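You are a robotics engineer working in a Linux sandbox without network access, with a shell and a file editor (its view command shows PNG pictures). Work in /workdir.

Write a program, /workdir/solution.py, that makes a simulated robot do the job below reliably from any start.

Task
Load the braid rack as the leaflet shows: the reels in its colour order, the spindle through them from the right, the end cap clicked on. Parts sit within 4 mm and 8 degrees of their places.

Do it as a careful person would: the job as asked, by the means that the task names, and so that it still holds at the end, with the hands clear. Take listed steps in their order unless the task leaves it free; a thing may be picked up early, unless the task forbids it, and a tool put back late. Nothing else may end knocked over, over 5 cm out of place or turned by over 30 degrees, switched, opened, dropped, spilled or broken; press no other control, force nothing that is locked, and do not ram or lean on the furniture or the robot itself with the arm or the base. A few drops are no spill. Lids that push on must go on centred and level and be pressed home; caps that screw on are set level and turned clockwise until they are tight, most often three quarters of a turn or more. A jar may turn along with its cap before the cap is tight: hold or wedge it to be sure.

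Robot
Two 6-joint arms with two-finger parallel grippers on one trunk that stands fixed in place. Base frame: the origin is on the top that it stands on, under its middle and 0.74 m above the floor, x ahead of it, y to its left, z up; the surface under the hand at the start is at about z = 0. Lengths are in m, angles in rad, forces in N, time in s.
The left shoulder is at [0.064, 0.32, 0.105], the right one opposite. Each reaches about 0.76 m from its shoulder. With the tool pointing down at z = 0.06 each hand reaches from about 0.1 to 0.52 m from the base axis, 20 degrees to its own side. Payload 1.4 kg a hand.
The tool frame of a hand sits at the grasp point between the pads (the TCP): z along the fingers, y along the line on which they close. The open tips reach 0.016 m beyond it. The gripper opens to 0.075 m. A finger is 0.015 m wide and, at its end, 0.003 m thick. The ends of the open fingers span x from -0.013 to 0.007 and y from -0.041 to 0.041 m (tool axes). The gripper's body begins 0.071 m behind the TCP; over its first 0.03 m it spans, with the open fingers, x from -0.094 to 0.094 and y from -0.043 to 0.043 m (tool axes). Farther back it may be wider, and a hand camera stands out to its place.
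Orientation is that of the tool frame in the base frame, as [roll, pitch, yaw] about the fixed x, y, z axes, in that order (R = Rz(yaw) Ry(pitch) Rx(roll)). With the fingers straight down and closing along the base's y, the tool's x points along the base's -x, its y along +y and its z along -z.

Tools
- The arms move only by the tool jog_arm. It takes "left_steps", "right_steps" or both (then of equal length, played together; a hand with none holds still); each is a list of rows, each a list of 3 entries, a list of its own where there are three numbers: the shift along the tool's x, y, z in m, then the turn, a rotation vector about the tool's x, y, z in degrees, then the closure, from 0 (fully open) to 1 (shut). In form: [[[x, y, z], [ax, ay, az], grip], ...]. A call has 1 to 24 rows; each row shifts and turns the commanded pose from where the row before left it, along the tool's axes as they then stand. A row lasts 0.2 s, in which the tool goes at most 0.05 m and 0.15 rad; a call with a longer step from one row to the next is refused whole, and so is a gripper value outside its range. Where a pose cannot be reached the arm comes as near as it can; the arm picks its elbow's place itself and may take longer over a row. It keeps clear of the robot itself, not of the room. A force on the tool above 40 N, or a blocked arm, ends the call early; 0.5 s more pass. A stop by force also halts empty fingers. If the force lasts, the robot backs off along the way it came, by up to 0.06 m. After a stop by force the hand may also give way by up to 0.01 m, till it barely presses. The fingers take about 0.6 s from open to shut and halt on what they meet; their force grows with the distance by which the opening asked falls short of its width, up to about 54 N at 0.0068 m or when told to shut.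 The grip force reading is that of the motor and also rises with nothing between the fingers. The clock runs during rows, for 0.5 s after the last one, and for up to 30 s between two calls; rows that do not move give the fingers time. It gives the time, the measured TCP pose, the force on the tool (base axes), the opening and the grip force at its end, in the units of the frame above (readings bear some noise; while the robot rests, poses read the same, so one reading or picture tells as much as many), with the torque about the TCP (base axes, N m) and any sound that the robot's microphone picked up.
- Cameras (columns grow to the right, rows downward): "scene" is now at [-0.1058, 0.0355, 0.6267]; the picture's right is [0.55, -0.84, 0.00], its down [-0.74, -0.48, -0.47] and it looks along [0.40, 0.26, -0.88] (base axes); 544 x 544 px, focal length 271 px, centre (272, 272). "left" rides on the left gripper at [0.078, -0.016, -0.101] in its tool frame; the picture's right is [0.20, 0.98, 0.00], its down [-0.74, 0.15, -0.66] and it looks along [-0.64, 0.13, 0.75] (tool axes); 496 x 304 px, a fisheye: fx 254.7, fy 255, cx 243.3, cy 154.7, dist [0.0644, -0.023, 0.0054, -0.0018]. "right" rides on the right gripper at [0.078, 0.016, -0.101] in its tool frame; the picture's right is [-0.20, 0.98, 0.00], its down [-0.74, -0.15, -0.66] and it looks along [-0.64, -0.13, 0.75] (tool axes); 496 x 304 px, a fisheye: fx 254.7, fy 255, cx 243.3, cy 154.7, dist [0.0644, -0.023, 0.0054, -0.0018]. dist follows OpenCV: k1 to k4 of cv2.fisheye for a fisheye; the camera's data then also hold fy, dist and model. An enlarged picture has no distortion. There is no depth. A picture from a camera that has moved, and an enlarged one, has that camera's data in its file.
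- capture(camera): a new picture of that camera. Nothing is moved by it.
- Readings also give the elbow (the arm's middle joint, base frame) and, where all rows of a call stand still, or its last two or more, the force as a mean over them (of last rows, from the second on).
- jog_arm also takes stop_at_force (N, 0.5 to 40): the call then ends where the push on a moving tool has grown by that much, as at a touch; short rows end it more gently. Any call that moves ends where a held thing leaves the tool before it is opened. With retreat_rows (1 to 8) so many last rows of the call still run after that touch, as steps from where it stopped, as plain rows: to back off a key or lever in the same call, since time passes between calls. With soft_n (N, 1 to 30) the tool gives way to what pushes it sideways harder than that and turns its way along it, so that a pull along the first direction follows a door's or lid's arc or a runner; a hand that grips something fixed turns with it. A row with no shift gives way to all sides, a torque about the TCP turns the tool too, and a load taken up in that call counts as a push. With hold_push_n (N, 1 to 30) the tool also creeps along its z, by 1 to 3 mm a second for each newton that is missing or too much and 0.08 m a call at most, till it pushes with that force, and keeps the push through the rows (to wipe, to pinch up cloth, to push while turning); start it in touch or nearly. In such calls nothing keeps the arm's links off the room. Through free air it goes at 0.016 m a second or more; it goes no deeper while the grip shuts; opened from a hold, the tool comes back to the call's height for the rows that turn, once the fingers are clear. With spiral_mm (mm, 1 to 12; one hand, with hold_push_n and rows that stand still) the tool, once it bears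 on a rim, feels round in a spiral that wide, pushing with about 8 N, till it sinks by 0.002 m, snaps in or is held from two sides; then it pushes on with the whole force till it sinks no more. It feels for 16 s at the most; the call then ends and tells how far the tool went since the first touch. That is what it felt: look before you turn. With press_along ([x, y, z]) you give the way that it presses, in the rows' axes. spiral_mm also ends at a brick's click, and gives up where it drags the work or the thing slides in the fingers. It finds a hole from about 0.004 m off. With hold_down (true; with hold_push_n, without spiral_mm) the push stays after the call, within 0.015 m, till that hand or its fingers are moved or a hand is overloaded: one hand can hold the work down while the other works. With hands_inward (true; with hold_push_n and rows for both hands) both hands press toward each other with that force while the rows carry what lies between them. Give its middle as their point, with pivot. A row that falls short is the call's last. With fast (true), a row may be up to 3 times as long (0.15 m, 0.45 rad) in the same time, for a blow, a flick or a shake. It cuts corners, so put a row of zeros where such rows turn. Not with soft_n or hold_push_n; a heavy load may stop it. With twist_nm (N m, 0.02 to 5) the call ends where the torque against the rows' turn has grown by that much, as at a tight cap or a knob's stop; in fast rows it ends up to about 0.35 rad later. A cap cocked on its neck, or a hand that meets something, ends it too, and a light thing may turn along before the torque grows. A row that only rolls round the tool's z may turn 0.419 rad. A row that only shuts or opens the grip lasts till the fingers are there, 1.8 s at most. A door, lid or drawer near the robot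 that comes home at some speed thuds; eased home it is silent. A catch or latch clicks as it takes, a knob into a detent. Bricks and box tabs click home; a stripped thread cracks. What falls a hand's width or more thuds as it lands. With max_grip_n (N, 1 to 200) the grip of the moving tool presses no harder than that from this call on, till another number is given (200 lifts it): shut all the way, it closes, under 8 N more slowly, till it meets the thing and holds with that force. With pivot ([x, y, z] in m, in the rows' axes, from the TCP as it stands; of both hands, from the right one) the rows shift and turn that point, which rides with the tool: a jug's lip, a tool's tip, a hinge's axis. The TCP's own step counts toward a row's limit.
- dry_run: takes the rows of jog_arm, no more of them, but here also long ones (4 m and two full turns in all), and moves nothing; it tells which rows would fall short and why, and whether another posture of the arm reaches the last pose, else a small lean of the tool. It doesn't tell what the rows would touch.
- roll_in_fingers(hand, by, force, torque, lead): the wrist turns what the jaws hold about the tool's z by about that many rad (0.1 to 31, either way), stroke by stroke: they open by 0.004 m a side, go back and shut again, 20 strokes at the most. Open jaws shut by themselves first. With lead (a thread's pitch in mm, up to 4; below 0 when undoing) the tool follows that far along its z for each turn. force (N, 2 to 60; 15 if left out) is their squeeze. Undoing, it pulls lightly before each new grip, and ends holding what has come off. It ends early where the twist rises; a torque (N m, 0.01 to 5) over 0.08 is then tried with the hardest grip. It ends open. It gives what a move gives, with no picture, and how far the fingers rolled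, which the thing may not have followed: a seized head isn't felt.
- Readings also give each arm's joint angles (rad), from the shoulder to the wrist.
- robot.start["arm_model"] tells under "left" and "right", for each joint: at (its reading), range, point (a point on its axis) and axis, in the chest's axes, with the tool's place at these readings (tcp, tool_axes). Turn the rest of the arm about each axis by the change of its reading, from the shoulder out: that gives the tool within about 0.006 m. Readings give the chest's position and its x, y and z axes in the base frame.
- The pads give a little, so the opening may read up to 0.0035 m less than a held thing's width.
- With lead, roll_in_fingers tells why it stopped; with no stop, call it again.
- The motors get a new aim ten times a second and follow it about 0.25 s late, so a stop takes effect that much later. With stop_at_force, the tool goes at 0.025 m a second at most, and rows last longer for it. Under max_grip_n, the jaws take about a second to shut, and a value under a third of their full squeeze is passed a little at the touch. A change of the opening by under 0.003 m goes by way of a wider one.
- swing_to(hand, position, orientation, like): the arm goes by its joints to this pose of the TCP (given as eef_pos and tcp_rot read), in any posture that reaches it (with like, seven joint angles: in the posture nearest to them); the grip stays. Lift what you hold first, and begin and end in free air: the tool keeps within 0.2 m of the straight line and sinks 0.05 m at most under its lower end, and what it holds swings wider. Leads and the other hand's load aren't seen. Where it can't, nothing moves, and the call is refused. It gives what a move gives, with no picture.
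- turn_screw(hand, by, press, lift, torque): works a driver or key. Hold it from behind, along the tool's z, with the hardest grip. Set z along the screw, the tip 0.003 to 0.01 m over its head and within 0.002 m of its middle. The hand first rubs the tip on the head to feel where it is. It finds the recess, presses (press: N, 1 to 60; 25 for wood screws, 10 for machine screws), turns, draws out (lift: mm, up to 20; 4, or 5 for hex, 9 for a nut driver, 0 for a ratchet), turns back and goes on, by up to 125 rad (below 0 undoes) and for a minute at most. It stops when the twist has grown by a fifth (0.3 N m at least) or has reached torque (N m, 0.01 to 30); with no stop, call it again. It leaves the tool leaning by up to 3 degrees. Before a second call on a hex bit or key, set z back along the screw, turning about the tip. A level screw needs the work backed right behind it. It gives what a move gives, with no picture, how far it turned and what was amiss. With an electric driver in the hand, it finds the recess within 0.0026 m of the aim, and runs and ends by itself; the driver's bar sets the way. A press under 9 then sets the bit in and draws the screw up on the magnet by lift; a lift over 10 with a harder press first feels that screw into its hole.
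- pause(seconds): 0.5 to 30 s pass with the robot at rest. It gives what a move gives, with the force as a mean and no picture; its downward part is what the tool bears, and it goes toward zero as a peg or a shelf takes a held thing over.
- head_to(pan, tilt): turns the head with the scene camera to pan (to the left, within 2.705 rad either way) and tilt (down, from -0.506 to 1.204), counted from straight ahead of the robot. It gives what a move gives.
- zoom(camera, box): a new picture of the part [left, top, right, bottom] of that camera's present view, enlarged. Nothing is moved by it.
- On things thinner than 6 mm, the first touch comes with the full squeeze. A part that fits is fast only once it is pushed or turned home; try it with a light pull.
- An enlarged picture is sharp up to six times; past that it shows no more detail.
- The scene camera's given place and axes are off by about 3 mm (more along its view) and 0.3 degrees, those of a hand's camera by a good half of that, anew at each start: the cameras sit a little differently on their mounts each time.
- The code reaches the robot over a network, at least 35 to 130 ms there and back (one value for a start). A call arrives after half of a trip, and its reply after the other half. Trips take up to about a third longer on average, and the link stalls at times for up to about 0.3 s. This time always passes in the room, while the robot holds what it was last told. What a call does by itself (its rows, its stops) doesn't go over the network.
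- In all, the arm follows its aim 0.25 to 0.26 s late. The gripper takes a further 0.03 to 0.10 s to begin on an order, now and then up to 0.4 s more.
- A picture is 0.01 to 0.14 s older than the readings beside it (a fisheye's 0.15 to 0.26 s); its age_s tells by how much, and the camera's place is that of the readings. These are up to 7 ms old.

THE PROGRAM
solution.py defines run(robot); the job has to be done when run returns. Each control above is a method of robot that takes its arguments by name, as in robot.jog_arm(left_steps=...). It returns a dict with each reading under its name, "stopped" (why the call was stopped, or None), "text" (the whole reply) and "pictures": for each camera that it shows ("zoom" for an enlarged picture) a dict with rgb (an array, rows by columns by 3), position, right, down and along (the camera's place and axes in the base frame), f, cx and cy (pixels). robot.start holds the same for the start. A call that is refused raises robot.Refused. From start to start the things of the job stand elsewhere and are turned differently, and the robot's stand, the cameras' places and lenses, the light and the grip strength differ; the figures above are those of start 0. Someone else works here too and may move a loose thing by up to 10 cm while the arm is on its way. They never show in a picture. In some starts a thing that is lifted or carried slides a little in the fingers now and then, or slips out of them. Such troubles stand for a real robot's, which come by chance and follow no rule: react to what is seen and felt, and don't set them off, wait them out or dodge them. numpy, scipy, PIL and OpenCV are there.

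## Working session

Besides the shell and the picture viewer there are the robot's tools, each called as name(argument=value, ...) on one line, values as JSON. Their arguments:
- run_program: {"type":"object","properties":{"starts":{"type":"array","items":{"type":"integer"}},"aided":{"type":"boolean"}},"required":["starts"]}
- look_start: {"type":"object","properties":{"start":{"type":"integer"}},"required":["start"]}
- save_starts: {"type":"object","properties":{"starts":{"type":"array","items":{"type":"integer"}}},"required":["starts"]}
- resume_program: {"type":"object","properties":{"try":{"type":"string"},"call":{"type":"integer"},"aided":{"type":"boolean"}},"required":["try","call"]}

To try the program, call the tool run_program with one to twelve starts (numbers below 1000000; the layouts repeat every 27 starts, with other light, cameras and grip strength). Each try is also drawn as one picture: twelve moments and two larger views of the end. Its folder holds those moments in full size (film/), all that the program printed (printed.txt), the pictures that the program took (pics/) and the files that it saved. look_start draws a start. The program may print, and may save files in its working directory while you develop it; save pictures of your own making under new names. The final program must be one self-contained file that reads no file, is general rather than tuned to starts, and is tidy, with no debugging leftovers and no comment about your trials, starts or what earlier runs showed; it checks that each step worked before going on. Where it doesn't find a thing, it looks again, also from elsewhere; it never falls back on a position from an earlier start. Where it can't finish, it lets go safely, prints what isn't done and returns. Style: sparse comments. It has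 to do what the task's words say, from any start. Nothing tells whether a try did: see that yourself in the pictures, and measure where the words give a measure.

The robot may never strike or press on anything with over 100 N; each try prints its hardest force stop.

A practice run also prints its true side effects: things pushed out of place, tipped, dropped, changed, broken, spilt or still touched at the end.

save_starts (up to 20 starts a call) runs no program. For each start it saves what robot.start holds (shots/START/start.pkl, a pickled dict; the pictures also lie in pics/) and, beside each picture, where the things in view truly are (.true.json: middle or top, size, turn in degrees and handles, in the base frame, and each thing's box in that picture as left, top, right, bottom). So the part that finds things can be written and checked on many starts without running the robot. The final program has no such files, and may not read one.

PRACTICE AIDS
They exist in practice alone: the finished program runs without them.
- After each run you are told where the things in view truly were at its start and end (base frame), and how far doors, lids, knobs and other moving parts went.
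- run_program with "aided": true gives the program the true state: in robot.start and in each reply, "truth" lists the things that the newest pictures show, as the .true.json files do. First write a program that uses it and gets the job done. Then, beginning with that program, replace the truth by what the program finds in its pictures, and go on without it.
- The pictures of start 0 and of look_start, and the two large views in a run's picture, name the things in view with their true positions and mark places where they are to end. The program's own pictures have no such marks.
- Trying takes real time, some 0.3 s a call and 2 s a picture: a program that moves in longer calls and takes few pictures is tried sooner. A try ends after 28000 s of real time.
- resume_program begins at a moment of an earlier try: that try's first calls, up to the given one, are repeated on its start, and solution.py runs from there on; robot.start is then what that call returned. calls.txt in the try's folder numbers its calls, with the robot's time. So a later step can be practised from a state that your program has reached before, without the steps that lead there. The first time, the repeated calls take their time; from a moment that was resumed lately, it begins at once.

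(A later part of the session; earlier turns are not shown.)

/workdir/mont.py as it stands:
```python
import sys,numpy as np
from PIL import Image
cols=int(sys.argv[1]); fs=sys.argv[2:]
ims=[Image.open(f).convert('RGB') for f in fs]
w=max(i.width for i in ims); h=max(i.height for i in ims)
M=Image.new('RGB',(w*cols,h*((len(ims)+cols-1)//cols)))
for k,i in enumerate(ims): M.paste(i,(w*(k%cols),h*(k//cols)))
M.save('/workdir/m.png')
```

```bash
cd /workdir; cat > dev/base1.py <<'E'
import numpy as np, pickle, time
from scipy.spatial.transform import Rotation as Rot
np.set_printoptions(precision=4, suppress=True, linewidth=160)
LOG=[]
def rot(v): return Rot.from_rotvec(v).as_matrix()
def rvec(R): return Rot.from_matrix(R).as_rotvec()
def pose(r, h):
    return np.array(r[h+'_eef_pos']), Rot.from_euler('xyz', r[h+'_tcp_rot']).as_matrix()
def down(az, tilt=0, lean=0):
    a=np.radians(az); x=np.array([np.cos(a),np.sin(a),0]); z=np.array([0,0,-1.]); y=np.cross(z,x)
    return np.c_[x,y,z]@rot([0,-np.radians(tilt),0])@rot([np.radians(lean),0,0])
J=[0,1,3,4,5,6]
class Kin:
    def __init__(s,start,h):
        m=start['arm_model'][h]; c=np.array(start['chest position'])
        s.at=np.array(m['at'])[J]; s.rng=np.array(m['range'])[J]; s.pt=np.array(m['point'])[J]+c
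        s.ax=np.array(m['axis'])[J]; s.ax/=np.linalg.norm(s.ax,axis=1)[:,None]
        s.p0=np.array(m['tcp'])+c; s.R0=Rot.from_matrix(np.array(m['tool_axes']).T).as_matrix()
    def fk(s,q):
        R=np.eye(3); t=np.zeros(3); A=[];P=[]
        for i in range(6):
            A.append(R@s.ax[i]);P.append(R@s.pt[i]+t)
            Ri=rot(s.ax[i]*(q[i]-s.at[i])); t=t+R@(s.pt[i]-Ri@s.pt[i]); R=R@Ri
        p=R@s.p0+t; A=np.array(A)
        return p,R@s.R0,np.r_[np.cross(A,p-np.array(P)).T,A.T]
    def ik(s,p,R,q=None):
        q=(s.at if q is None else q).copy()
        for _ in range(60):
            a,B,Jm=s.fk(q); e=np.r_[p-a,rvec(R@B.T)]
            if np.abs(e).max()<1e-5: break
            d=np.linalg.solve(Jm.T@Jm+1e-5*np.eye(6),Jm.T@e); q+=d*min(1,0.4/np.abs(d).max())
        return q,min((q-s.rng[:,0]).min(),(s.rng[:,1]-q).min())-10*np.abs(e).max()
class Arm:
    def __init__(s, robot, h):
        s.robot=robot; s.h=h; s.g=0; s.kin=Kin(robot.start,h); s.take(robot.start)
    def take(s,r):
        s.r=r; s.p,s.R=pose(r,s.h); s.q=np.array(r[s.h+'_joint angles'])[J]
    def rows(s,p,R,step=0.04):
        rv=rvec(s.R.T@R); n=max(1,int(np.ceil(max(np.linalg.norm(p-s.p)/step,np.linalg.norm(rv)/0.14))))
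        d=(p-s.p)/n
        return [[((s.R@rot(rv*i/n)).T@d).tolist(),np.degrees(rv/n).tolist(),s.g] for i in range(n)]
    def send(s,rows,tag='',**k):
        for i in range(0,len(rows),24):
            s.take(s.robot.jog_arm(**{s.h+'_steps':rows[i:i+24]},**k))
            ex=[x for x in s.r['text'].split('\n') if not x.startswith(('left_','right_','chest','head','time_s',s.h+' joints allow'))]
            if ex: print('  !!',ex)
        LOG.append(dict(h=s.h,tag=tag,rows=rows,r={a:b for a,b in s.r.items() if a!='pictures'}))
        return s.r
    def still(s,n=1): return [[[0,0,0],[0,0,0],s.g]]*n
    def go(s,p=None,R=None,g=None,step=0.04,tag='',n=1,tol=0.001,**k):
        p=s.p if p is None else np.array(p,float); R=s.R if R is None else R
        if g is not None: s.g=g
        for i in range(n):
            s.send(s.rows(p,R,step)+s.still(1),tag,**k)
            if np.linalg.norm(s.p-p)<tol or s.r['stopped']: break
        print(tag,s.h,'t',s.r['time_s'],'aim',p,'err',np.round((s.p-p)*1000,1),np.round(np.degrees(rvec(s.R@R.T)),1),'F',s.r[s.h+'_wrist_force'],'gap',s.r[s.h+'_finger_gap'],i+1)
def proj(p, X):
    d = np.array(X) - p['position']
    return np.array([p['cx'] + p['f']*d@p['right']/(d@p['along']), p['cy'] + p['f']*d@p['down']/(d@p['along'])])
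def zoom(robot,p,X,r,cam='scene'):
    u = proj(p, X)
    return robot.zoom(camera=cam, box=[int(u[0]-r), int(u[1]-r), int(u[0]+r), int(u[1]+r)])['pictures']['zoom']
def save():
    pickle.dump(LOG,open('log.pkl','wb'))
def cam_in_tool(start,h):
    p,R=pose(start,h); c=start['pictures'][h]
    return R.T@(c['position']-p), R.T@np.c_[c['right'],c['down'],c['along']]
def fish(c,d):
    th=np.arctan2(np.hypot(d[0],d[1]),d[2]); k=c['dist']
    td=th*(1+k[0]*th**2+k[1]*th**4+k[2]*th**6+k[3]*th**8); r=np.hypot(d[0],d[1])+1e-12
    return np.array([c['cx']+c['f']*td*d[0]/r,c['cy']+c['fy']*td*d[1]/r])
def vpose(start,h,X,az,tilt,dist,up=0.2):
    ct,Rt=cam_in_tool(start,h); R=down(az,tilt)
    d=np.array([0,-np.sin(up),np.cos(up)])
    return np.array(X)-R@(Rt@d)*dist-R@ct,R,d
def view(robot,A,X,az,tilt,dist,half,up=0.2):
    p,R,d=vpose(robot.start,A.h,X,az,tilt,dist,up)
    if A.p[2]<0.125: A.go(np.r_[A.p[:2],0.125])
    A.go(np.r_[p[:2],max(0.125,p[2])],R)
    A.go(p,R,n=2)
    u=fish(robot.start['pictures'][A.h],d)
    for h in np.atleast_1d(half):
        robot.zoom(camera=A.h,box=[int(u[0]-h),max(0,int(u[1]-h)),int(u[0]+h),int(u[1]+h)])
        LOG.append(dict(h=A.h,tag='pic',q=A.q.copy(),p=A.p.copy(),R=A.R.copy()))
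rack=[0.259,0.25,0.04]
E
cat > dev/e3.py <<'E'
VL=[([0.289,0.53,0.04],200,0,0.22,150),
([0.289,0.42,0.04],270,0,0.2,60),
([0.289,0.42,0.04],270,-30,0.17,60),
([0.154,0.45,0.03],270,0,0.18,45),
([0.154,0.45,0.03],270,25,0.18,45),
([0.154,0.45,0.03],180,10,0.18,45),
(rack,180,0,0.22,120),
(rack,180,25,0.22,120),
(rack,270,-35,0.21,110),
(rack,270,10,0.25,100),
([0.259,0.16,0.05],270,20,0.2,60),
(rack,225,0,0.22,120),
(rack,135,0,0.22,120),
(rack,100,10,0.25,100),
([0.259,0.34,0.05],95,20,0.2,60),
([0.289,0.42,0.04],190,10,0.19,60)]
VR=[([0.154,0.025,0.037],270,10,0.25,110),
([0.154,0.025,0.037],330,0,0.22,130),
([0.165,-0.07,0.037],270,0,0.18,50),
([0.165,-0.07,0.037],330,0,0.18,50),
([0.143,0.11,0.037],270,0,0.18,50),
([0.259,0.16,0.05],270,20,0.2,60),
([0.259,0.2,0.05],270,20,0.26,90)]
def run(robot):
    L=Arm(robot,'left'); R=Arm(robot,'right')
    for v in VL: view(robot,L,*v)
    L.go([0.15,0.6,0.13],down(240))
    for v in VR: view(robot,R,*v)
    save()
E
cat dev/base1.py dev/e3.py > solution.py; python3 - <<'E'
import pickle
from solution import *
st=pickle.load(open('shots/0/start.pkl','rb'))
for h,V in(('left',VL),('right',VR)):
    k=Kin(st,h)
    q=None
    for v in V:
        p,R,d=vpose(st,h,*v[:4]); q,m=k.ik(p+[0,0,0.015],R,q); q2,m2=k.ik(np.r_[p[:2],0.14],R,q); print(h,v[1:3],p,q,round(m,2),round(m2,2))
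# check the fk
for l in pickle.load(open('runs/005_start0/log.pkl','rb'))[::6]:
    h=l['h'];k=Kin(st,h);p,R,_=k.fk(np.array(l['r'][h+'_joint angles'])[J]);a,B=pose(l['r'],h);print(h,(p-a)*1000,np.degrees(rvec(R@B.T)))
E
```

```text
left (200, 0) [0.2649 0.5158 0.1298] [-0.753   0.2546  1.4584  1.4286  1.5708 -0.404 ] 0.11 0.13
left (270, 0) [0.2921 0.4021 0.1124] [-0.5613  0.008   1.8079  1.3258  1.5708  1.0094] 0.21 0.16
left (270, -30) [0.2891 0.4402 0.0818] [-0.8508  0.4363  1.6047  1.5101  1.2348  0.6495] 0.03 -0.14
left (270, 0) [0.1551 0.4417 0.085 ] [-1.0969 -0.2396  2.1342  1.247   1.5708  0.4738] 0.29 0.13
left (270, 25) [0.1551 0.4193 0.0764] [-0.7504 -0.669   2.4037  1.0989  1.885   0.7712] 0.44 0.26
left (180, 10) [0.1363 0.4489 0.0827] [-1.023  -0.4071  2.2359  1.2212  1.422  -1.0162] 0.31 0.15
left (180, 0) [0.2314 0.2449 0.1298] [ 0.2504 -0.1864  1.915   1.413   1.5708  0.2504] 0.12 0.14
left (180, 25) [0.1961 0.2449 0.1098] [ 0.4807 -0.7209  2.2948  1.1756  1.7675  0.4415] 0.36 0.31
left (270, -35) [0.2631 0.2779 0.1195] [-0.4934 -0.0476  2.0699  1.4395  1.0412  0.9898] 0.1 0.07
left (270, 10) [0.2671 0.1885 0.1469] [ 0.4385 -0.1314  1.7815  1.5662  1.7286  2.0152] -0.03 0.04
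left (270, 20) [0.2621 0.1184 0.1119] [0.773  0.1081 1.6929 1.5895 1.8181 2.3748] -0.32 -0.32
left (225, 0) [0.2431 0.2269 0.1298] [ 0.1937 -0.2018  1.9272  1.4161  1.5708  0.9791] 0.12 0.14
left (135, 0) [0.2359 0.2659 0.1298] [ 0.3051 -0.2066  1.931   1.4172  1.5708 -0.4804] 0.12 0.14
left (100, 10) [0.2403 0.3092 0.1469] [ 0.0274 -0.3327  1.9329  1.506   1.3998 -1.3659] 0.03 0.11
left (95, 20) [0.2523 0.3812 0.1119] [-0.4685 -0.1831  1.9662  1.493   1.2477 -1.9741] 0.04 -0.01
left (190, 10) [0.2658 0.4137 0.1005] [-0.486  -0.1348  1.9723  1.1378  1.5175 -0.3071] 0.4 0.3
right (270, 10) [ 0.1446 -0.0371  0.1465] [ 1.2744  0.031   1.6332  1.3104  1.5201 -0.2922] 0.23 0.31
right (330, 0) [0.1748 0.0056 0.1294] [ 1.3404  0.2505  1.4656  1.4257  1.5708 -1.2776] 0.11 0.13
right (270, 0) [ 0.1626 -0.0784  0.0946] [ 1.2016  0.0499  1.8357  1.2561  1.5708 -0.3693] 0.28 0.16
right (330, 0) [ 0.1711 -0.0763  0.0946] [ 1.2813 -0.0573  1.9425  1.2566  1.5708 -1.3367] 0.28 0.16
right (270, 0) [0.1406 0.1016 0.0946] [ 1.3915  0.7901  0.7848  1.5668  1.5708 -0.1793] -0.03 -0.24
right (270, 20) [0.2546 0.1174 0.1143] [ 1.1195  0.6369  0.9598  1.2285  1.4211 -0.4274] 0.31 0.25
right (270, 20) [0.2486 0.1124 0.1535] [ 1.1269  0.6699  0.7416  1.4126  1.4234 -0.4203] 0.12 0.28
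left [-0.7001 -0.089  -0.3576] [-0.0255  0.0489  0.0233]
left [-0.2225  0.1334  0.1843] [-0.0345 -0.0371  0.0414]
left [-0.4377  0.0953 -0.4528] [-0.1721  0.0968  0.1389]
left [-0.2578 -0.4819 -0.4673] [-0.161   0.0368  0.0279]
left [0.0381 0.3555 0.0026] [0.0792 0.0357 0.1397]
left [-0.1383  0.0605 -0.5014] [-0.0845  0.032  -0.0009]
left [ 0.156  -0.1573 -0.1197] [-0.0438  0.0372  0.0138]
left [ 0.0439 -0.0336  0.4063] [0.0063 0.037  0.0252]
left [-0.053   0.0033 -0.1539] [-0.0416 -0.0319 -0.0221]
right [-0.042   0.3207  0.1514] [ 0.0312 -0.0338 -0.0253]
right [ 0.1374 -0.0766 -0.0072] [-0.0001  0.0028 -0.0937]
right [0.0455 0.0634 0.1869] [ 0.02   -0.0054  0.023 ]
```

```bash
cd /workdir; cat > dev/e3.py <<'E'
VL=[([0.289,0.53,0.04],200,0,0.22,150),
([0.289,0.42,0.04],270,0,0.2,60),
([0.289,0.42,0.04],270,-15,0.17,60),
([0.154,0.45,0.03],270,0,0.18,45),
([0.154,0.45,0.03],270,25,0.18,45),
([0.154,0.45,0.03],180,10,0.18,45),
(rack,180,0,0.22,120),
(rack,180,25,0.22,120),
(rack,270,-35,0.21,110),
(rack,260,5,0.23,110),
([0.259,0.16,0.05],240,20,0.2,60),
(rack,225,0,0.22,120),
(rack,135,0,0.22,120),
(rack,105,10,0.24,100),
([0.259,0.34,0.05],105,20,0.2,60),
([0.289,0.42,0.04],190,10,0.19,60)]
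VR=[([0.154,0.025,0.037],270,10,0.25,110),
([0.154,0.025,0.037],330,0,0.22,130),
([0.165,-0.07,0.037],270,0,0.18,50),
([0.165,-0.07,0.037],330,0,0.18,50),
([0.143,0.11,0.037],270,20,0.19,50),
([0.259,0.16,0.05],270,20,0.2,60),
([0.259,0.2,0.05],270,20,0.26,90)]
def run(robot):
    L=Arm(robot,'left'); R=Arm(robot,'right')
    for v in VL: view(robot,L,*v)
    L.go([0.15,0.6,0.13],down(240))
    for v in VR: view(robot,R,*v)
    save()
E
cat dev/base1.py dev/e3.py > solution.py
```

```text
(no output)
```

run_program(starts=[0])

```text
start 0: the program ran to its end; ended at 105 s after 98 calls; force stops 0; side effects: none; picture: runs/006_start0/film.png
truly, at the start (base frame, m): braid reel middle [0.289, 0.475, 0.041], turned 145.0 degrees; braid reel middle [0.289, 0.64, 0.041], turned 145.0 degrees; braid reel middle [0.289, 0.42, 0.041], turned 145.0 degrees; braid reel middle [0.289, 0.585, 0.041], turned 145.0 degrees; braid reel middle [0.289, 0.53, 0.041], turned 145.0 degrees; steel spindle middle [0.154, 0.025, 0.037], turned -83.0 degrees; end cap middle [0.154, 0.45, 0.033], turned 90.0 degrees; fabric bolt middle [0.414, -0.31, 0.02], turned -89.0 degrees; fabric bolt middle [0.414, 0.81, 0.02], turned -91.0 degrees; braid board middle [0.239, 0.25, 0.02], turned -90.0 degrees; braid rack middle [0.259, 0.25, 0.046], turned -90.0 degrees
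truly, at the end (base frame, m): braid reel middle [0.289, 0.475, 0.041], turned 145.0 degrees; braid reel middle [0.289, 0.64, 0.041], turned 145.0 degrees; braid reel middle [0.289, 0.42, 0.041], turned 145.0 degrees; braid reel middle [0.289, 0.585, 0.041], turned 145.0 degrees; braid reel middle [0.289, 0.53, 0.041], turned 145.0 degrees; steel spindle middle [0.154, 0.025, 0.037], turned -83.0 degrees; end cap middle [0.154, 0.45, 0.033], turned 90.0 degrees; braid rack middle [0.259, 0.25, 0.046], turned -90.0 degrees; braid board middle [0.239, 0.25, 0.02], turned -90.0 degrees; braid leaflet middle [0.516, 0.337, 0.133], turned -75.0 degrees; fabric bolt middle [0.414, 0.81, 0.02], turned -91.0 degrees
 -0.2 -0.7] F [-0.4, 0.1, 0.7] gap 0.0751 2
 left t 67.0 aim [0.2463 0.379  0.125 ] err [ 1.4  1.  -1.2] [ 0.1 -0.4  0.1] F [-1.0, -1.3, -0.8] gap 0.0751 1
 left t 70.0 aim [0.2658 0.4137 0.125 ] err [-2.1 -2.9 -0.6] [-1.1 -0.1 -1.1] F [-0.8, -0.9, -0.5] gap 0.0751 1
 left t 71.0 aim [0.2658 0.4137 0.1005] err [0.  0.6 0.5] [ 0.1 -0.   0.5] F [0.7, 0.0, 0.4] gap 0.0751 1
 left t 73.2 aim [0.15 0.6  0.13] err [ 2.   3.  -0.4] [ 1.1 -0.7 -0.1] F [-0.6, -3.0, -1.1] gap 0.0751 1
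 right t 76.4 aim [ 0.1446 -0.0371  0.1465] err [-0.9 -2.  -0.1] [-0.2  0.4 -0.5] F [0.1, -1.5, -1.0] gap 0.0749 1
 right t 77.4 aim [ 0.1446 -0.0371  0.1465] err [-0.8  0.6  0. ] [ 0.   0.2 -0.1] F [0.2, 0.6, 0.3] gap 0.0749 1
 right t 79.9 aim [0.1748 0.0056 0.1294] err [0.8 2.5 0.2] [ 0.6  0.1 -0.4] F [0.3, -1.7, -0.2] gap 0.0749 1
 right t 80.9 aim [0.1748 0.0056 0.1294] err [-0.3  0.9  0.1] [-0.1 -0.3  0.5] F [-0.8, -1.6, 0.6] gap 0.0749 1
 right t 83.4 aim [ 0.1626 -0.0784  0.125 ] err [-0.5 -2.7  0.3] [-0.9  0.   1.1] F [-0.4, 2.2, 1.0] gap 0.0749 1
 right t 85.3 aim [ 0.1626 -0.0784  0.0946] err [0.6 0.4 0.1] [ 0.3 -0.3 -0.2] F [0.0, 0.2, 0.5] gap 0.0749 2
 right t 86.4 aim [ 0.1632 -0.078   0.125 ] err [-0.2  2.7 -4.4] [ 0.3 -0.2 -0. ] F [0.4, -0.4, -2.0] gap 0.0749 1
 right t 88.8 aim [ 0.1711 -0.0763  0.125 ] err [-0.   0.8  2.5] [-0.  -0.2 -1.1] F [0.9, 1.3, 0.9] gap 0.0749 1
 right t 90.8 aim [ 0.1711 -0.0763  0.0946] err [ 0.1 -0.7  0.1] [-0.2  0.1  0.2] F [-1.0, 0.1, -1.0] gap 0.0749 2
 right t 91.9 aim [ 0.1712 -0.077   0.125 ] err [ 0.8  3.6 -0.5] [ 0.8 -0.3  0.1] F [-0.3, 0.2, -1.2] gap 0.0749 1
 right t 94.3 aim [0.1396 0.0749 0.125 ] err [-2.2 -4.   0.5] [-0.7  0.6  1.2] F [-0.6, -2.9, -1.0] gap 0.0749 1
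 right t 96.5 aim [0.1396 0.0749 0.0948] err [-0.   1.4 -1.3] [ 0.1  0.  -0.5] F [0.8, 2.4, 0.7] gap 0.0749 2
 right t 97.5 aim [0.1396 0.0763 0.125 ] err [1.3 1.9 0.1] [ 0.3 -0.1 -0.2] F [0.5, -0.9, -0.8] gap 0.0749 1
 right t 99.1 aim [0.2546 0.1174 0.125 ] err [ 2.  -2.4  2.9] [ 0.3 -0.9 -0.8] F [-1.9, -3.3, -0.7] gap 0.0749 1
 right t 101.1 aim [0.2546 0.1174 0.1143] err [-0.2  0.  -2.6] [-0.3  0.1  0.4] F [0.3, 0.7, 0.2] gap 0.0749 2
 right t 102.2 aim [0.2544 0.1174 0.125 ] err [1.1 3.5 2.2] [ 1.  -0.5  0. ] F [-1.1, -2.9, -2.7] gap 0.0749 1
 right t 103.3 aim [0.2486 0.1124 0.1535] err [ 0.5 -0.1  0.5] [0.1 0.1 0.5] F [-1.1, -1.8, -1.7] gap 0.0749 1
 right t 105.3 aim [0.2486 0.1124 0.1535] err [-1.8 -2.1 -2.9] [-0.7  0.6  0. ] F [1.6, 3.0, 1.7] gap 0.0749 2
```

```bash
cd /workdir; d=$(ls -d runs/* | tail -1); echo $d; grep -c . $d/printed.txt; grep '!!' $d/printed.txt; grep ' 2$' $d/printed.txt | cut -c1-120; cd $d/pics; ls *zoom.png | xargs; python3 /workdir/mont.py 4 $(ls *zoom.png | head -12)
```

```text
runs/006_start0
60
 left t 7.6 aim [0.2921 0.4021 0.1124] err [ 0.7 -0.2  0.2] [ 0.4 -0.1 -0. ] F [-0.4, -0.7, 0.3] gap 0.0751 2
 left t 12.0 aim [0.2891 0.4287 0.0856] err [ 0.9 -0.1 -0.4] [-0.1 -0.2 -0.5] F [-0.7, 0.4, 0.2] gap 0.0751 2
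 left t 16.8 aim [0.1551 0.4417 0.085 ] err [-0.5  1.3 -0.6] [ 0.4  0.  -0.8] F [-0.6, 0.5, 0.4] gap 0.0751 2
 left t 21.9 aim [0.1551 0.4193 0.0764] err [0.9 1.5 0. ] [ 0.4 -0.1  0.2] F [-1.0, 1.0, -0.6] gap 0.0751 2
 left t 28.6 aim [0.1363 0.4489 0.0827] err [-0.   0.2  0.4] [-0.2 -0.1 -0.5] F [-0.1, -0.1, 0.8] gap 0.0751 2
 left t 36.4 aim [0.1961 0.2449 0.1098] err [ 0.6  0.2 -1.1] [ 0.3 -0.2  0.2] F [0.8, -0.8, 1.9] gap 0.0751 2
 left t 43.0 aim [0.2631 0.2779 0.1195] err [ 0.7 -0.2 -0.2] [-0.2  0.2  0.5] F [1.3, -0.4, -0.8] gap 0.0751 2
 left t 48.2 aim [0.2579 0.2087 0.1353] err [-1.9  0.7 -1.2] [0.4 0.4 0.2] F [0.9, -0.1, 0.4] gap 0.0751 2
 left t 51.8 aim [0.2409 0.1224 0.1119] err [ 0.5  0.5 -0.8] [0.4 0.1 0.2] F [0.7, -0.5, 0.0] gap 0.0751 2
 left t 65.9 aim [0.2452 0.3794 0.1119] err [ 1.1 -0.4  0.4] [-0.3 -0.2 -0.7] F [-0.4, 0.1, 0.7] gap 0.0751 2
 right t 85.3 aim [ 0.1626 -0.0784  0.0946] err [0.6 0.4 0.1] [ 0.3 -0.3 -0.2] F [0.0, 0.2, 0.5] gap 0.0749 2
 right t 90.8 aim [ 0.1711 -0.0763  0.0946] err [ 0.1 -0.7  0.1] [-0.2  0.1  0.2] F [-1.0, 0.1, -1.0] gap 0.0749 2
 right t 96.5 aim [0.1396 0.0749 0.0948] err [-0.   1.4 -1.3] [ 0.1  0.  -0.5] F [0.8, 2.4, 0.7] gap 0.0749 2
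 right t 101.1 aim [0.2546 0.1174 0.1143] err [-0.2  0.  -2.6] [-0.3  0.1  0.4] F [0.3, 0.7, 0.2] gap 0.0749 2
 right t 105.3 aim [0.2486 0.1124 0.1535] err [-1.8 -2.1 -2.9] [-0.7  0.6  0. ] F [1.6, 3.0, 1.7] gap 0.0749 2
003_zoom.png 008_zoom.png 014_zoom.png 020_zoom.png 026_zoom.png 032_zoom.png 037_zoom.png 041_zoom.png 047_zoom.png 053_zoom.png 057_zoom.png 062_zoom.png 066_zoom.png 069_zoom.png 074_zoom.png 079_zoom.png 084_zoom.png 087_zoom.png 092_zoom.png 098_zoom.png 104_zoom.png 110_zoom.png 115_zoom.png
```

View /workdir/m.png

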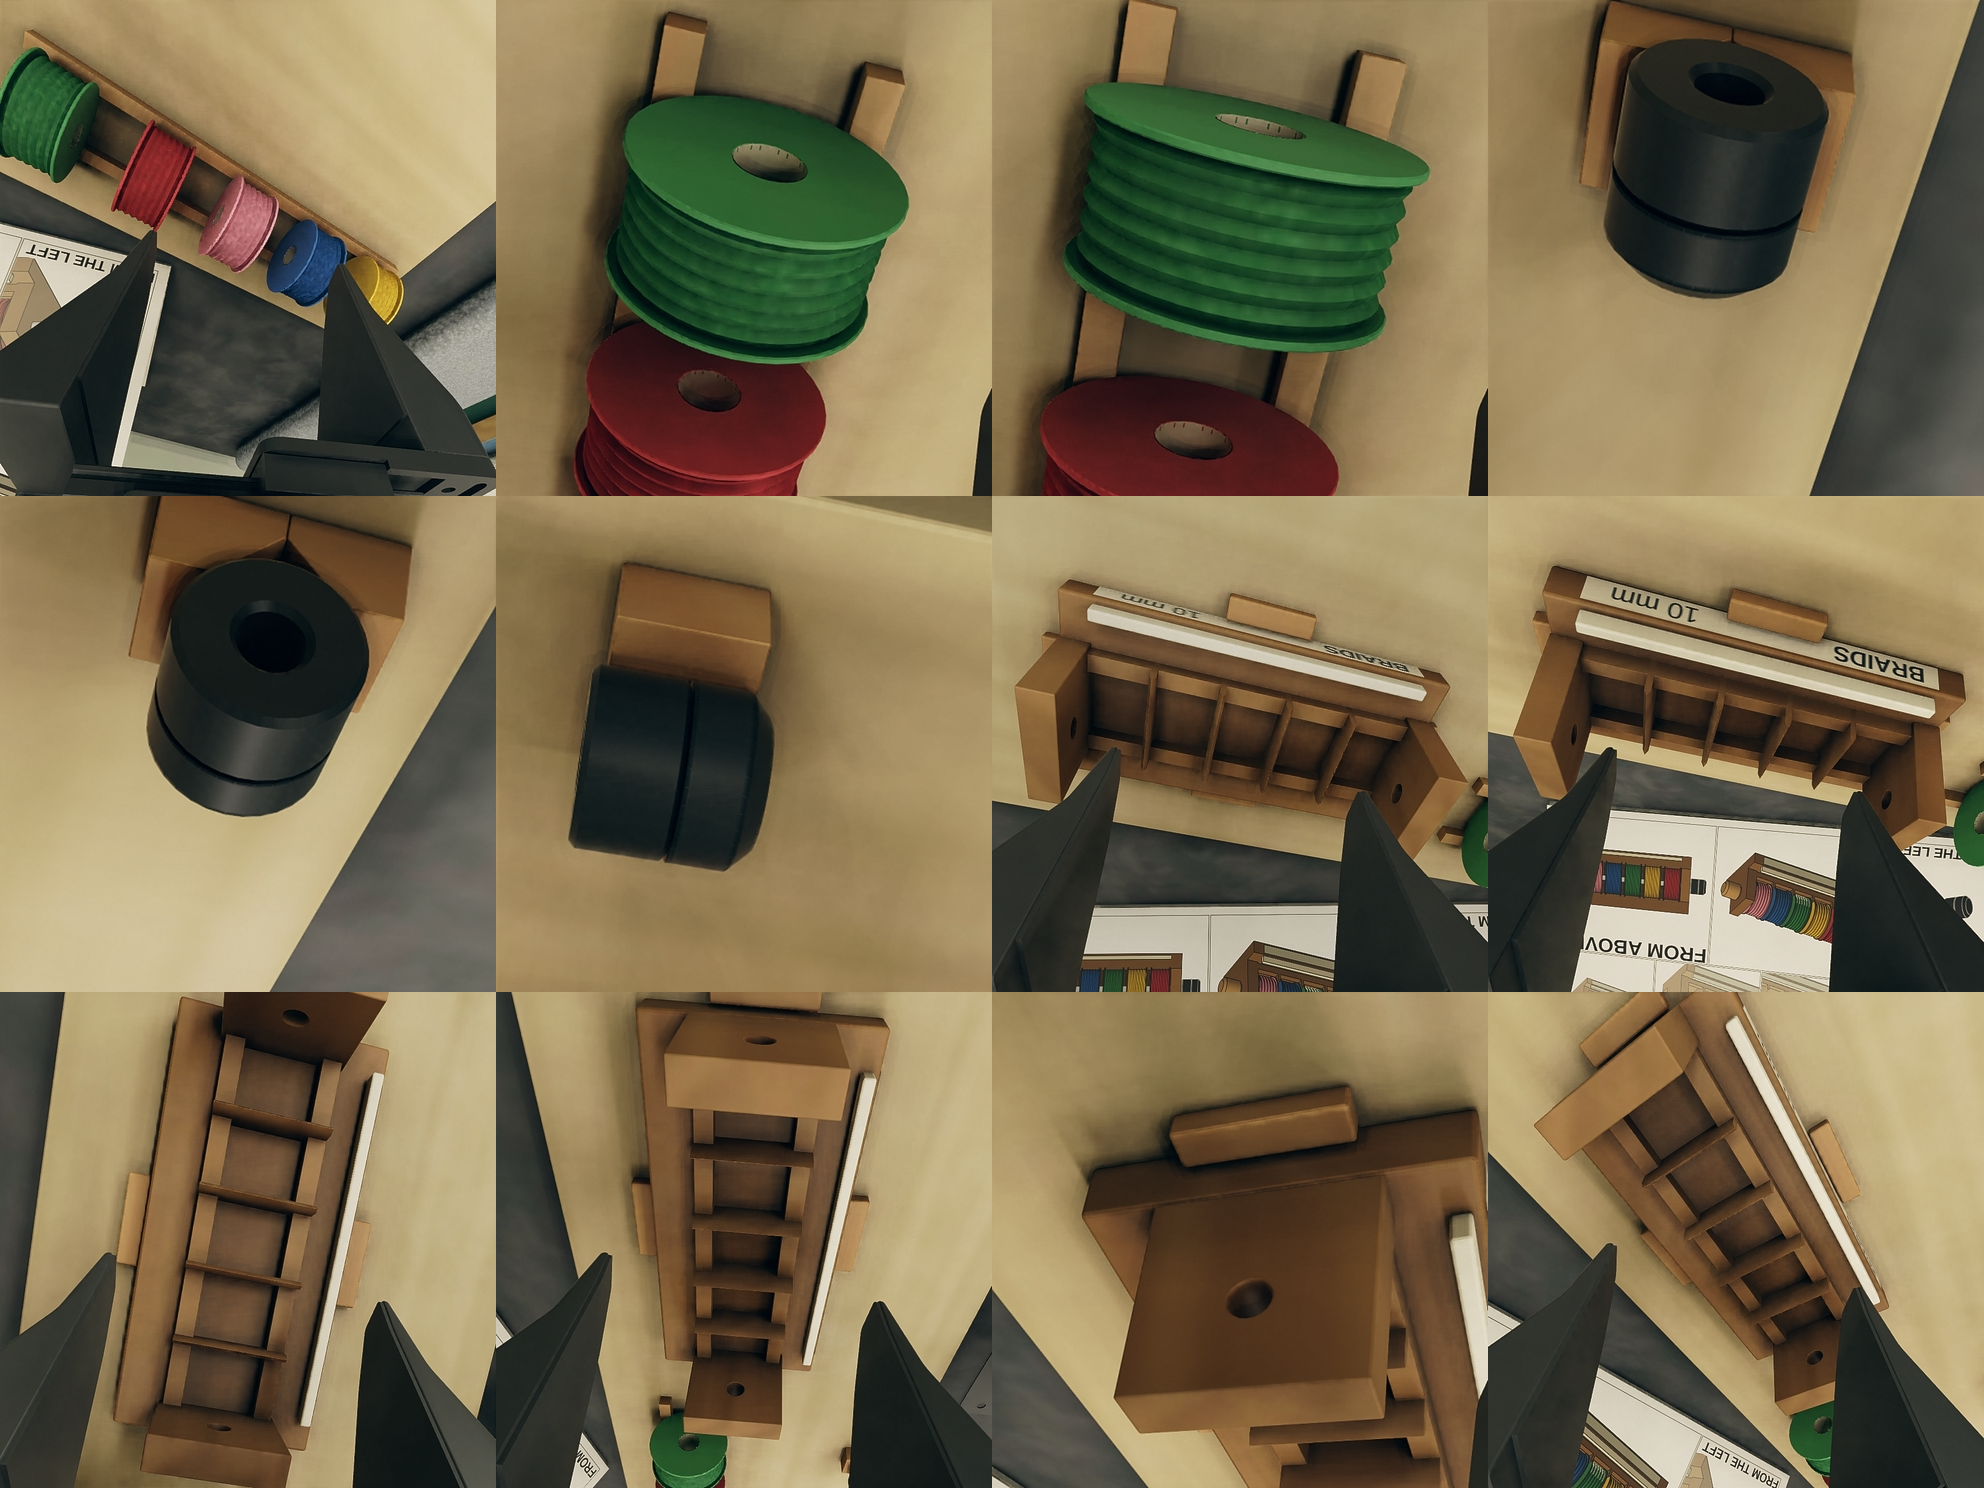

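```bash
cd /workdir/runs/006_start0/pics; python3 /workdir/mont.py 4 $(ls *zoom.png | tail -11)
```

```text
(no output)
```

View /workdir/m.png

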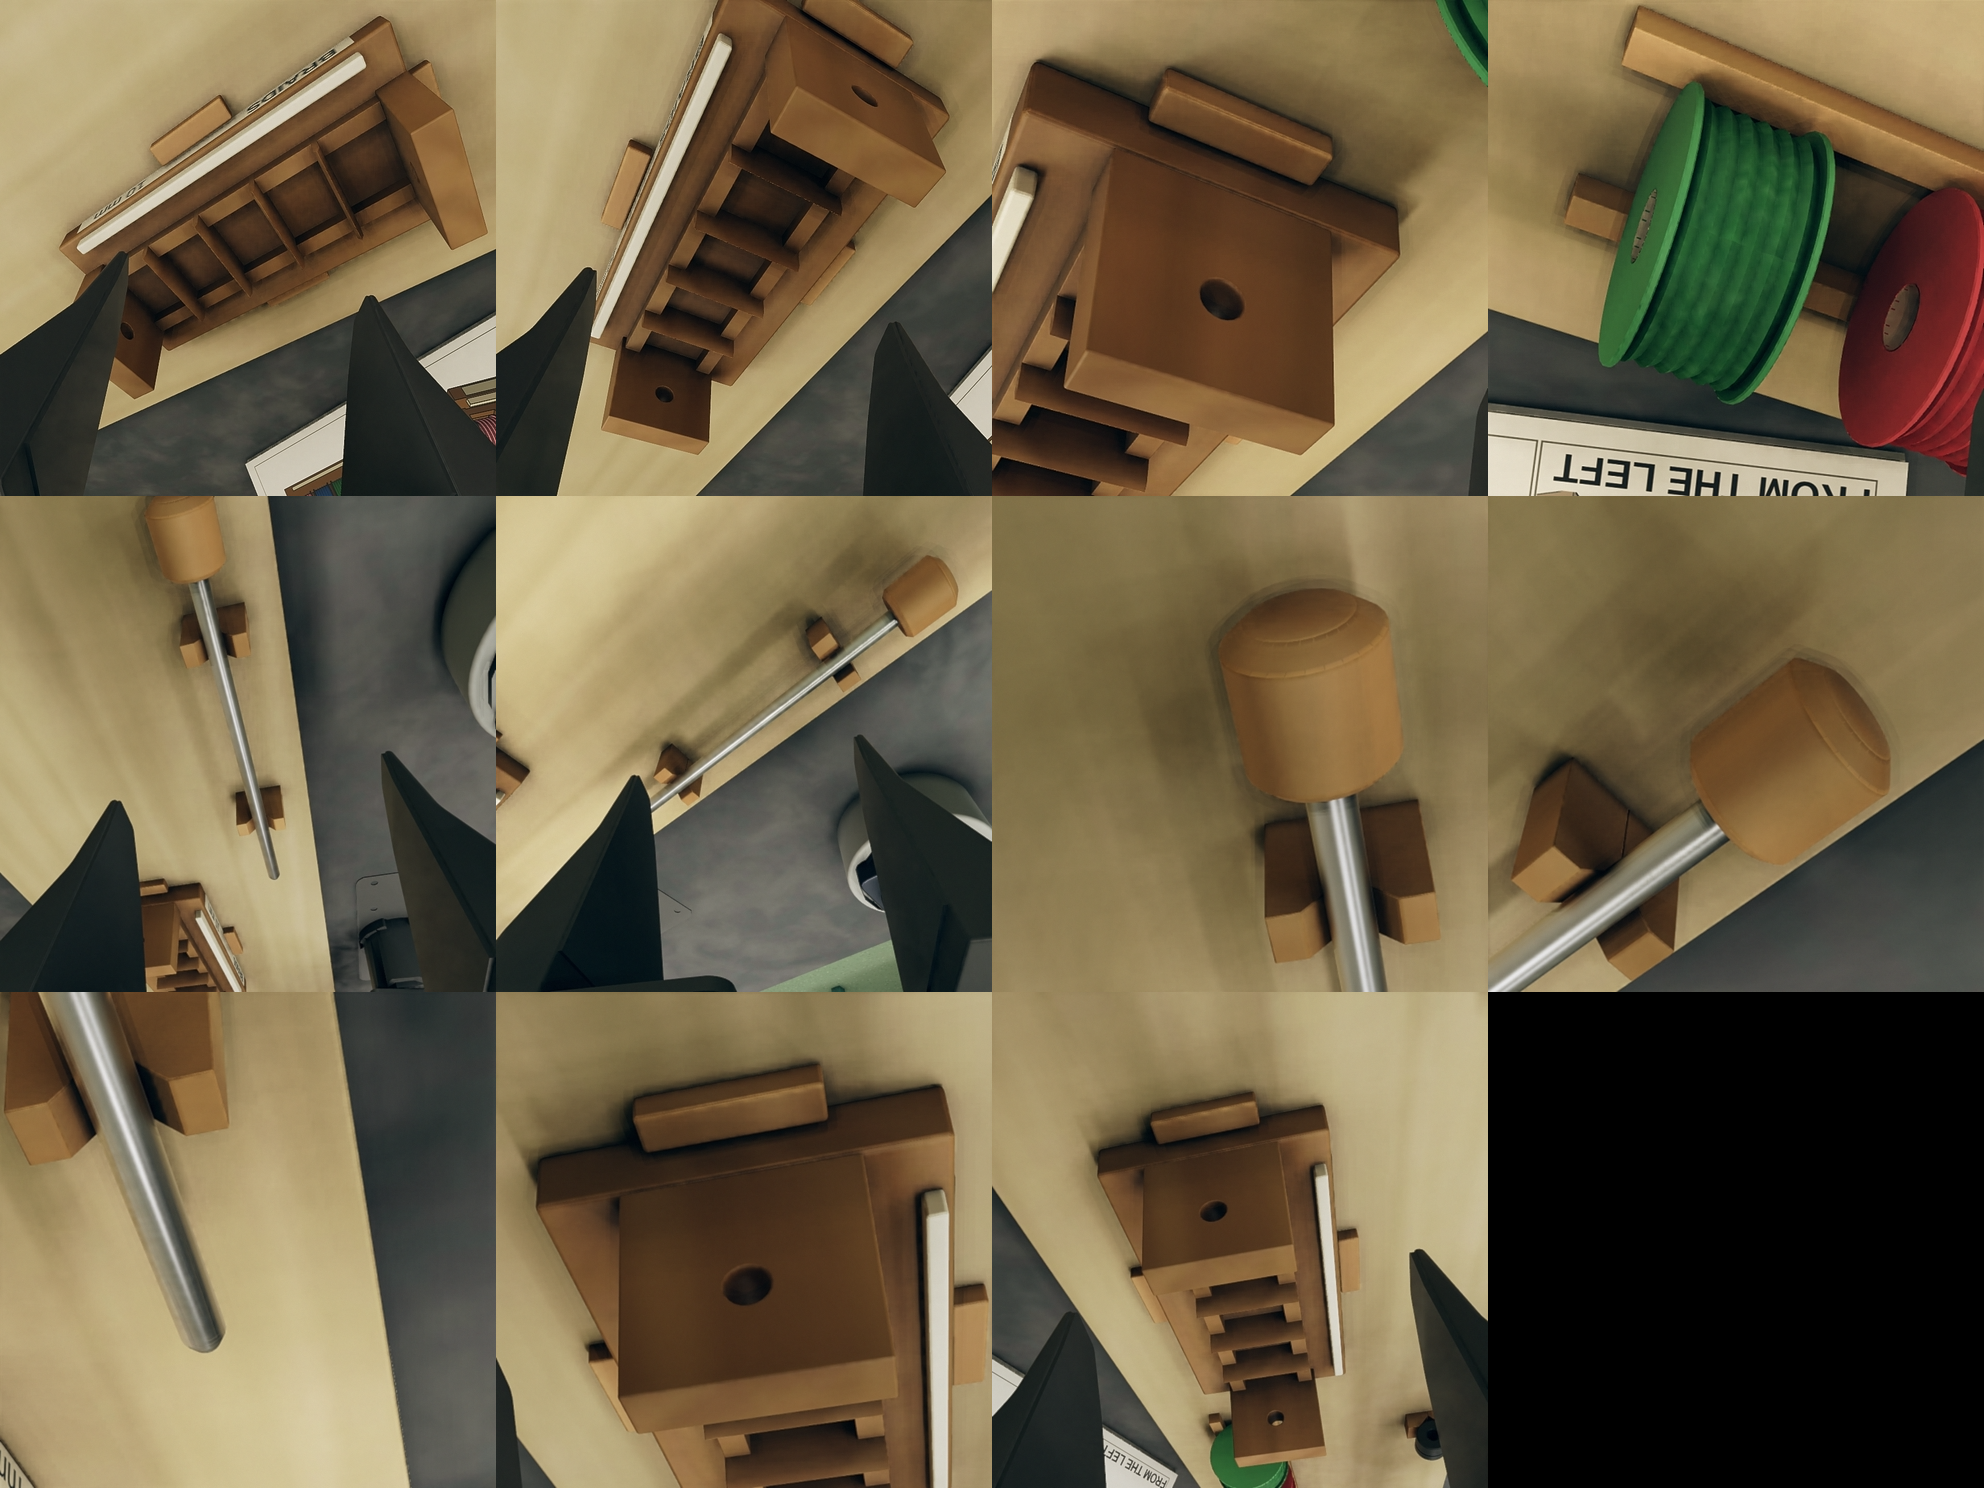

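```bash
cd /workdir
python3 - <<'E'
import json,numpy as np
np.set_printoptions(precision=1,suppress=True)
c=json.load(open('runs/003_start0/pics/008_zoom.json'))
def hit(u,v,z):
    d=np.array(c['along'])+np.array(c['right'])*(u-544-c['cx'])/c['f']+np.array(c['down'])*(v-c['cy'])/c['f']
    p=np.array(c['position']);return (p+d*(z-p[2])/d[2]-[0.259,0.25,0])*1000
for n,u,v,z in [('Lw',648,128,.08),('Lw',672,131,.08),('Lw',586,220,.08),('Lw',613,231,.08),('Rw',1007,225,.08),('Rw',1037,230,.08),('Rw',962,325,.08),('Rw',1000,337,.08),
 ('base',590,326,.022),('base',990,448,.022),('base',1054,264,.022),('baseb',988,465,.012),('strip',619,315,.028),('strip',957,412,.028),('div',747,201,.035),('div',697,285,.035),('div',811,218,.035),('div',877,237,.035),('div',943,255,.035),('div',903,345,.035),
 ('cleat',736,389,.017),('cleat',826,416,.017),('cleat',729,404,.017),('cleatR',1040,327,.017),('cleatR',1060,331,.017),('cleatR',1030,410,.017)]:
    print(n,hit(u,v,z))
E
cd runs/006_start0/pics; python3 -c "
from PIL import Image
a=Image.open('057_zoom.png').resize((992,992),Image.BICUBIC);b=Image.open('047_zoom.png').resize((992,992),Image.BICUBIC)
M=Image.new('RGB',(1984,992));M.paste(a,(0,0));M.paste(b,(992,0));M.point(lambda v:int(255*(v/255)**0.7)).save('/workdir/m.png')"
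```

```text
Lw [26.5 89.1 80. ]
Lw [28.1 78.3 80. ]
Lw [-23.8  90.5  80. ]
Lw [-25.3  77.2  80. ]
Rw [ 25.5 -77.   80. ]
Rw [ 26.9 -89.6  80. ]
Rw [-23.6 -75.5  80. ]
Rw [-24.2 -91.5  80. ]
base [-39.6  93.2  22. ]
base [-41.  -90.9  22. ]
base [ 49.4 -88.8  22. ]
baseb [-43.5 -90.5  12. ]
strip [-34.   80.9  28. ]
strip [-33.1 -74.   28. ]
div [31.7 51.2 35. ]
div [-14.4  52.6  35. ]
div [31.8 19.8 35. ]
div [ 31.3 -12.3  35. ]
div [ 31.3 -43.6  35. ]
div [-14.9 -43.4  35. ]
cleat [-45.6  21.6  17. ]
cleat [-45.6 -19.8  17. ]
cleat [-52.7  21.3  17. ]
cleatR [ 20.4 -91.7  17. ]
cleatR [  21.1 -100.7   17. ]
cleatR [ -17.8 -100.1   17. ]
```

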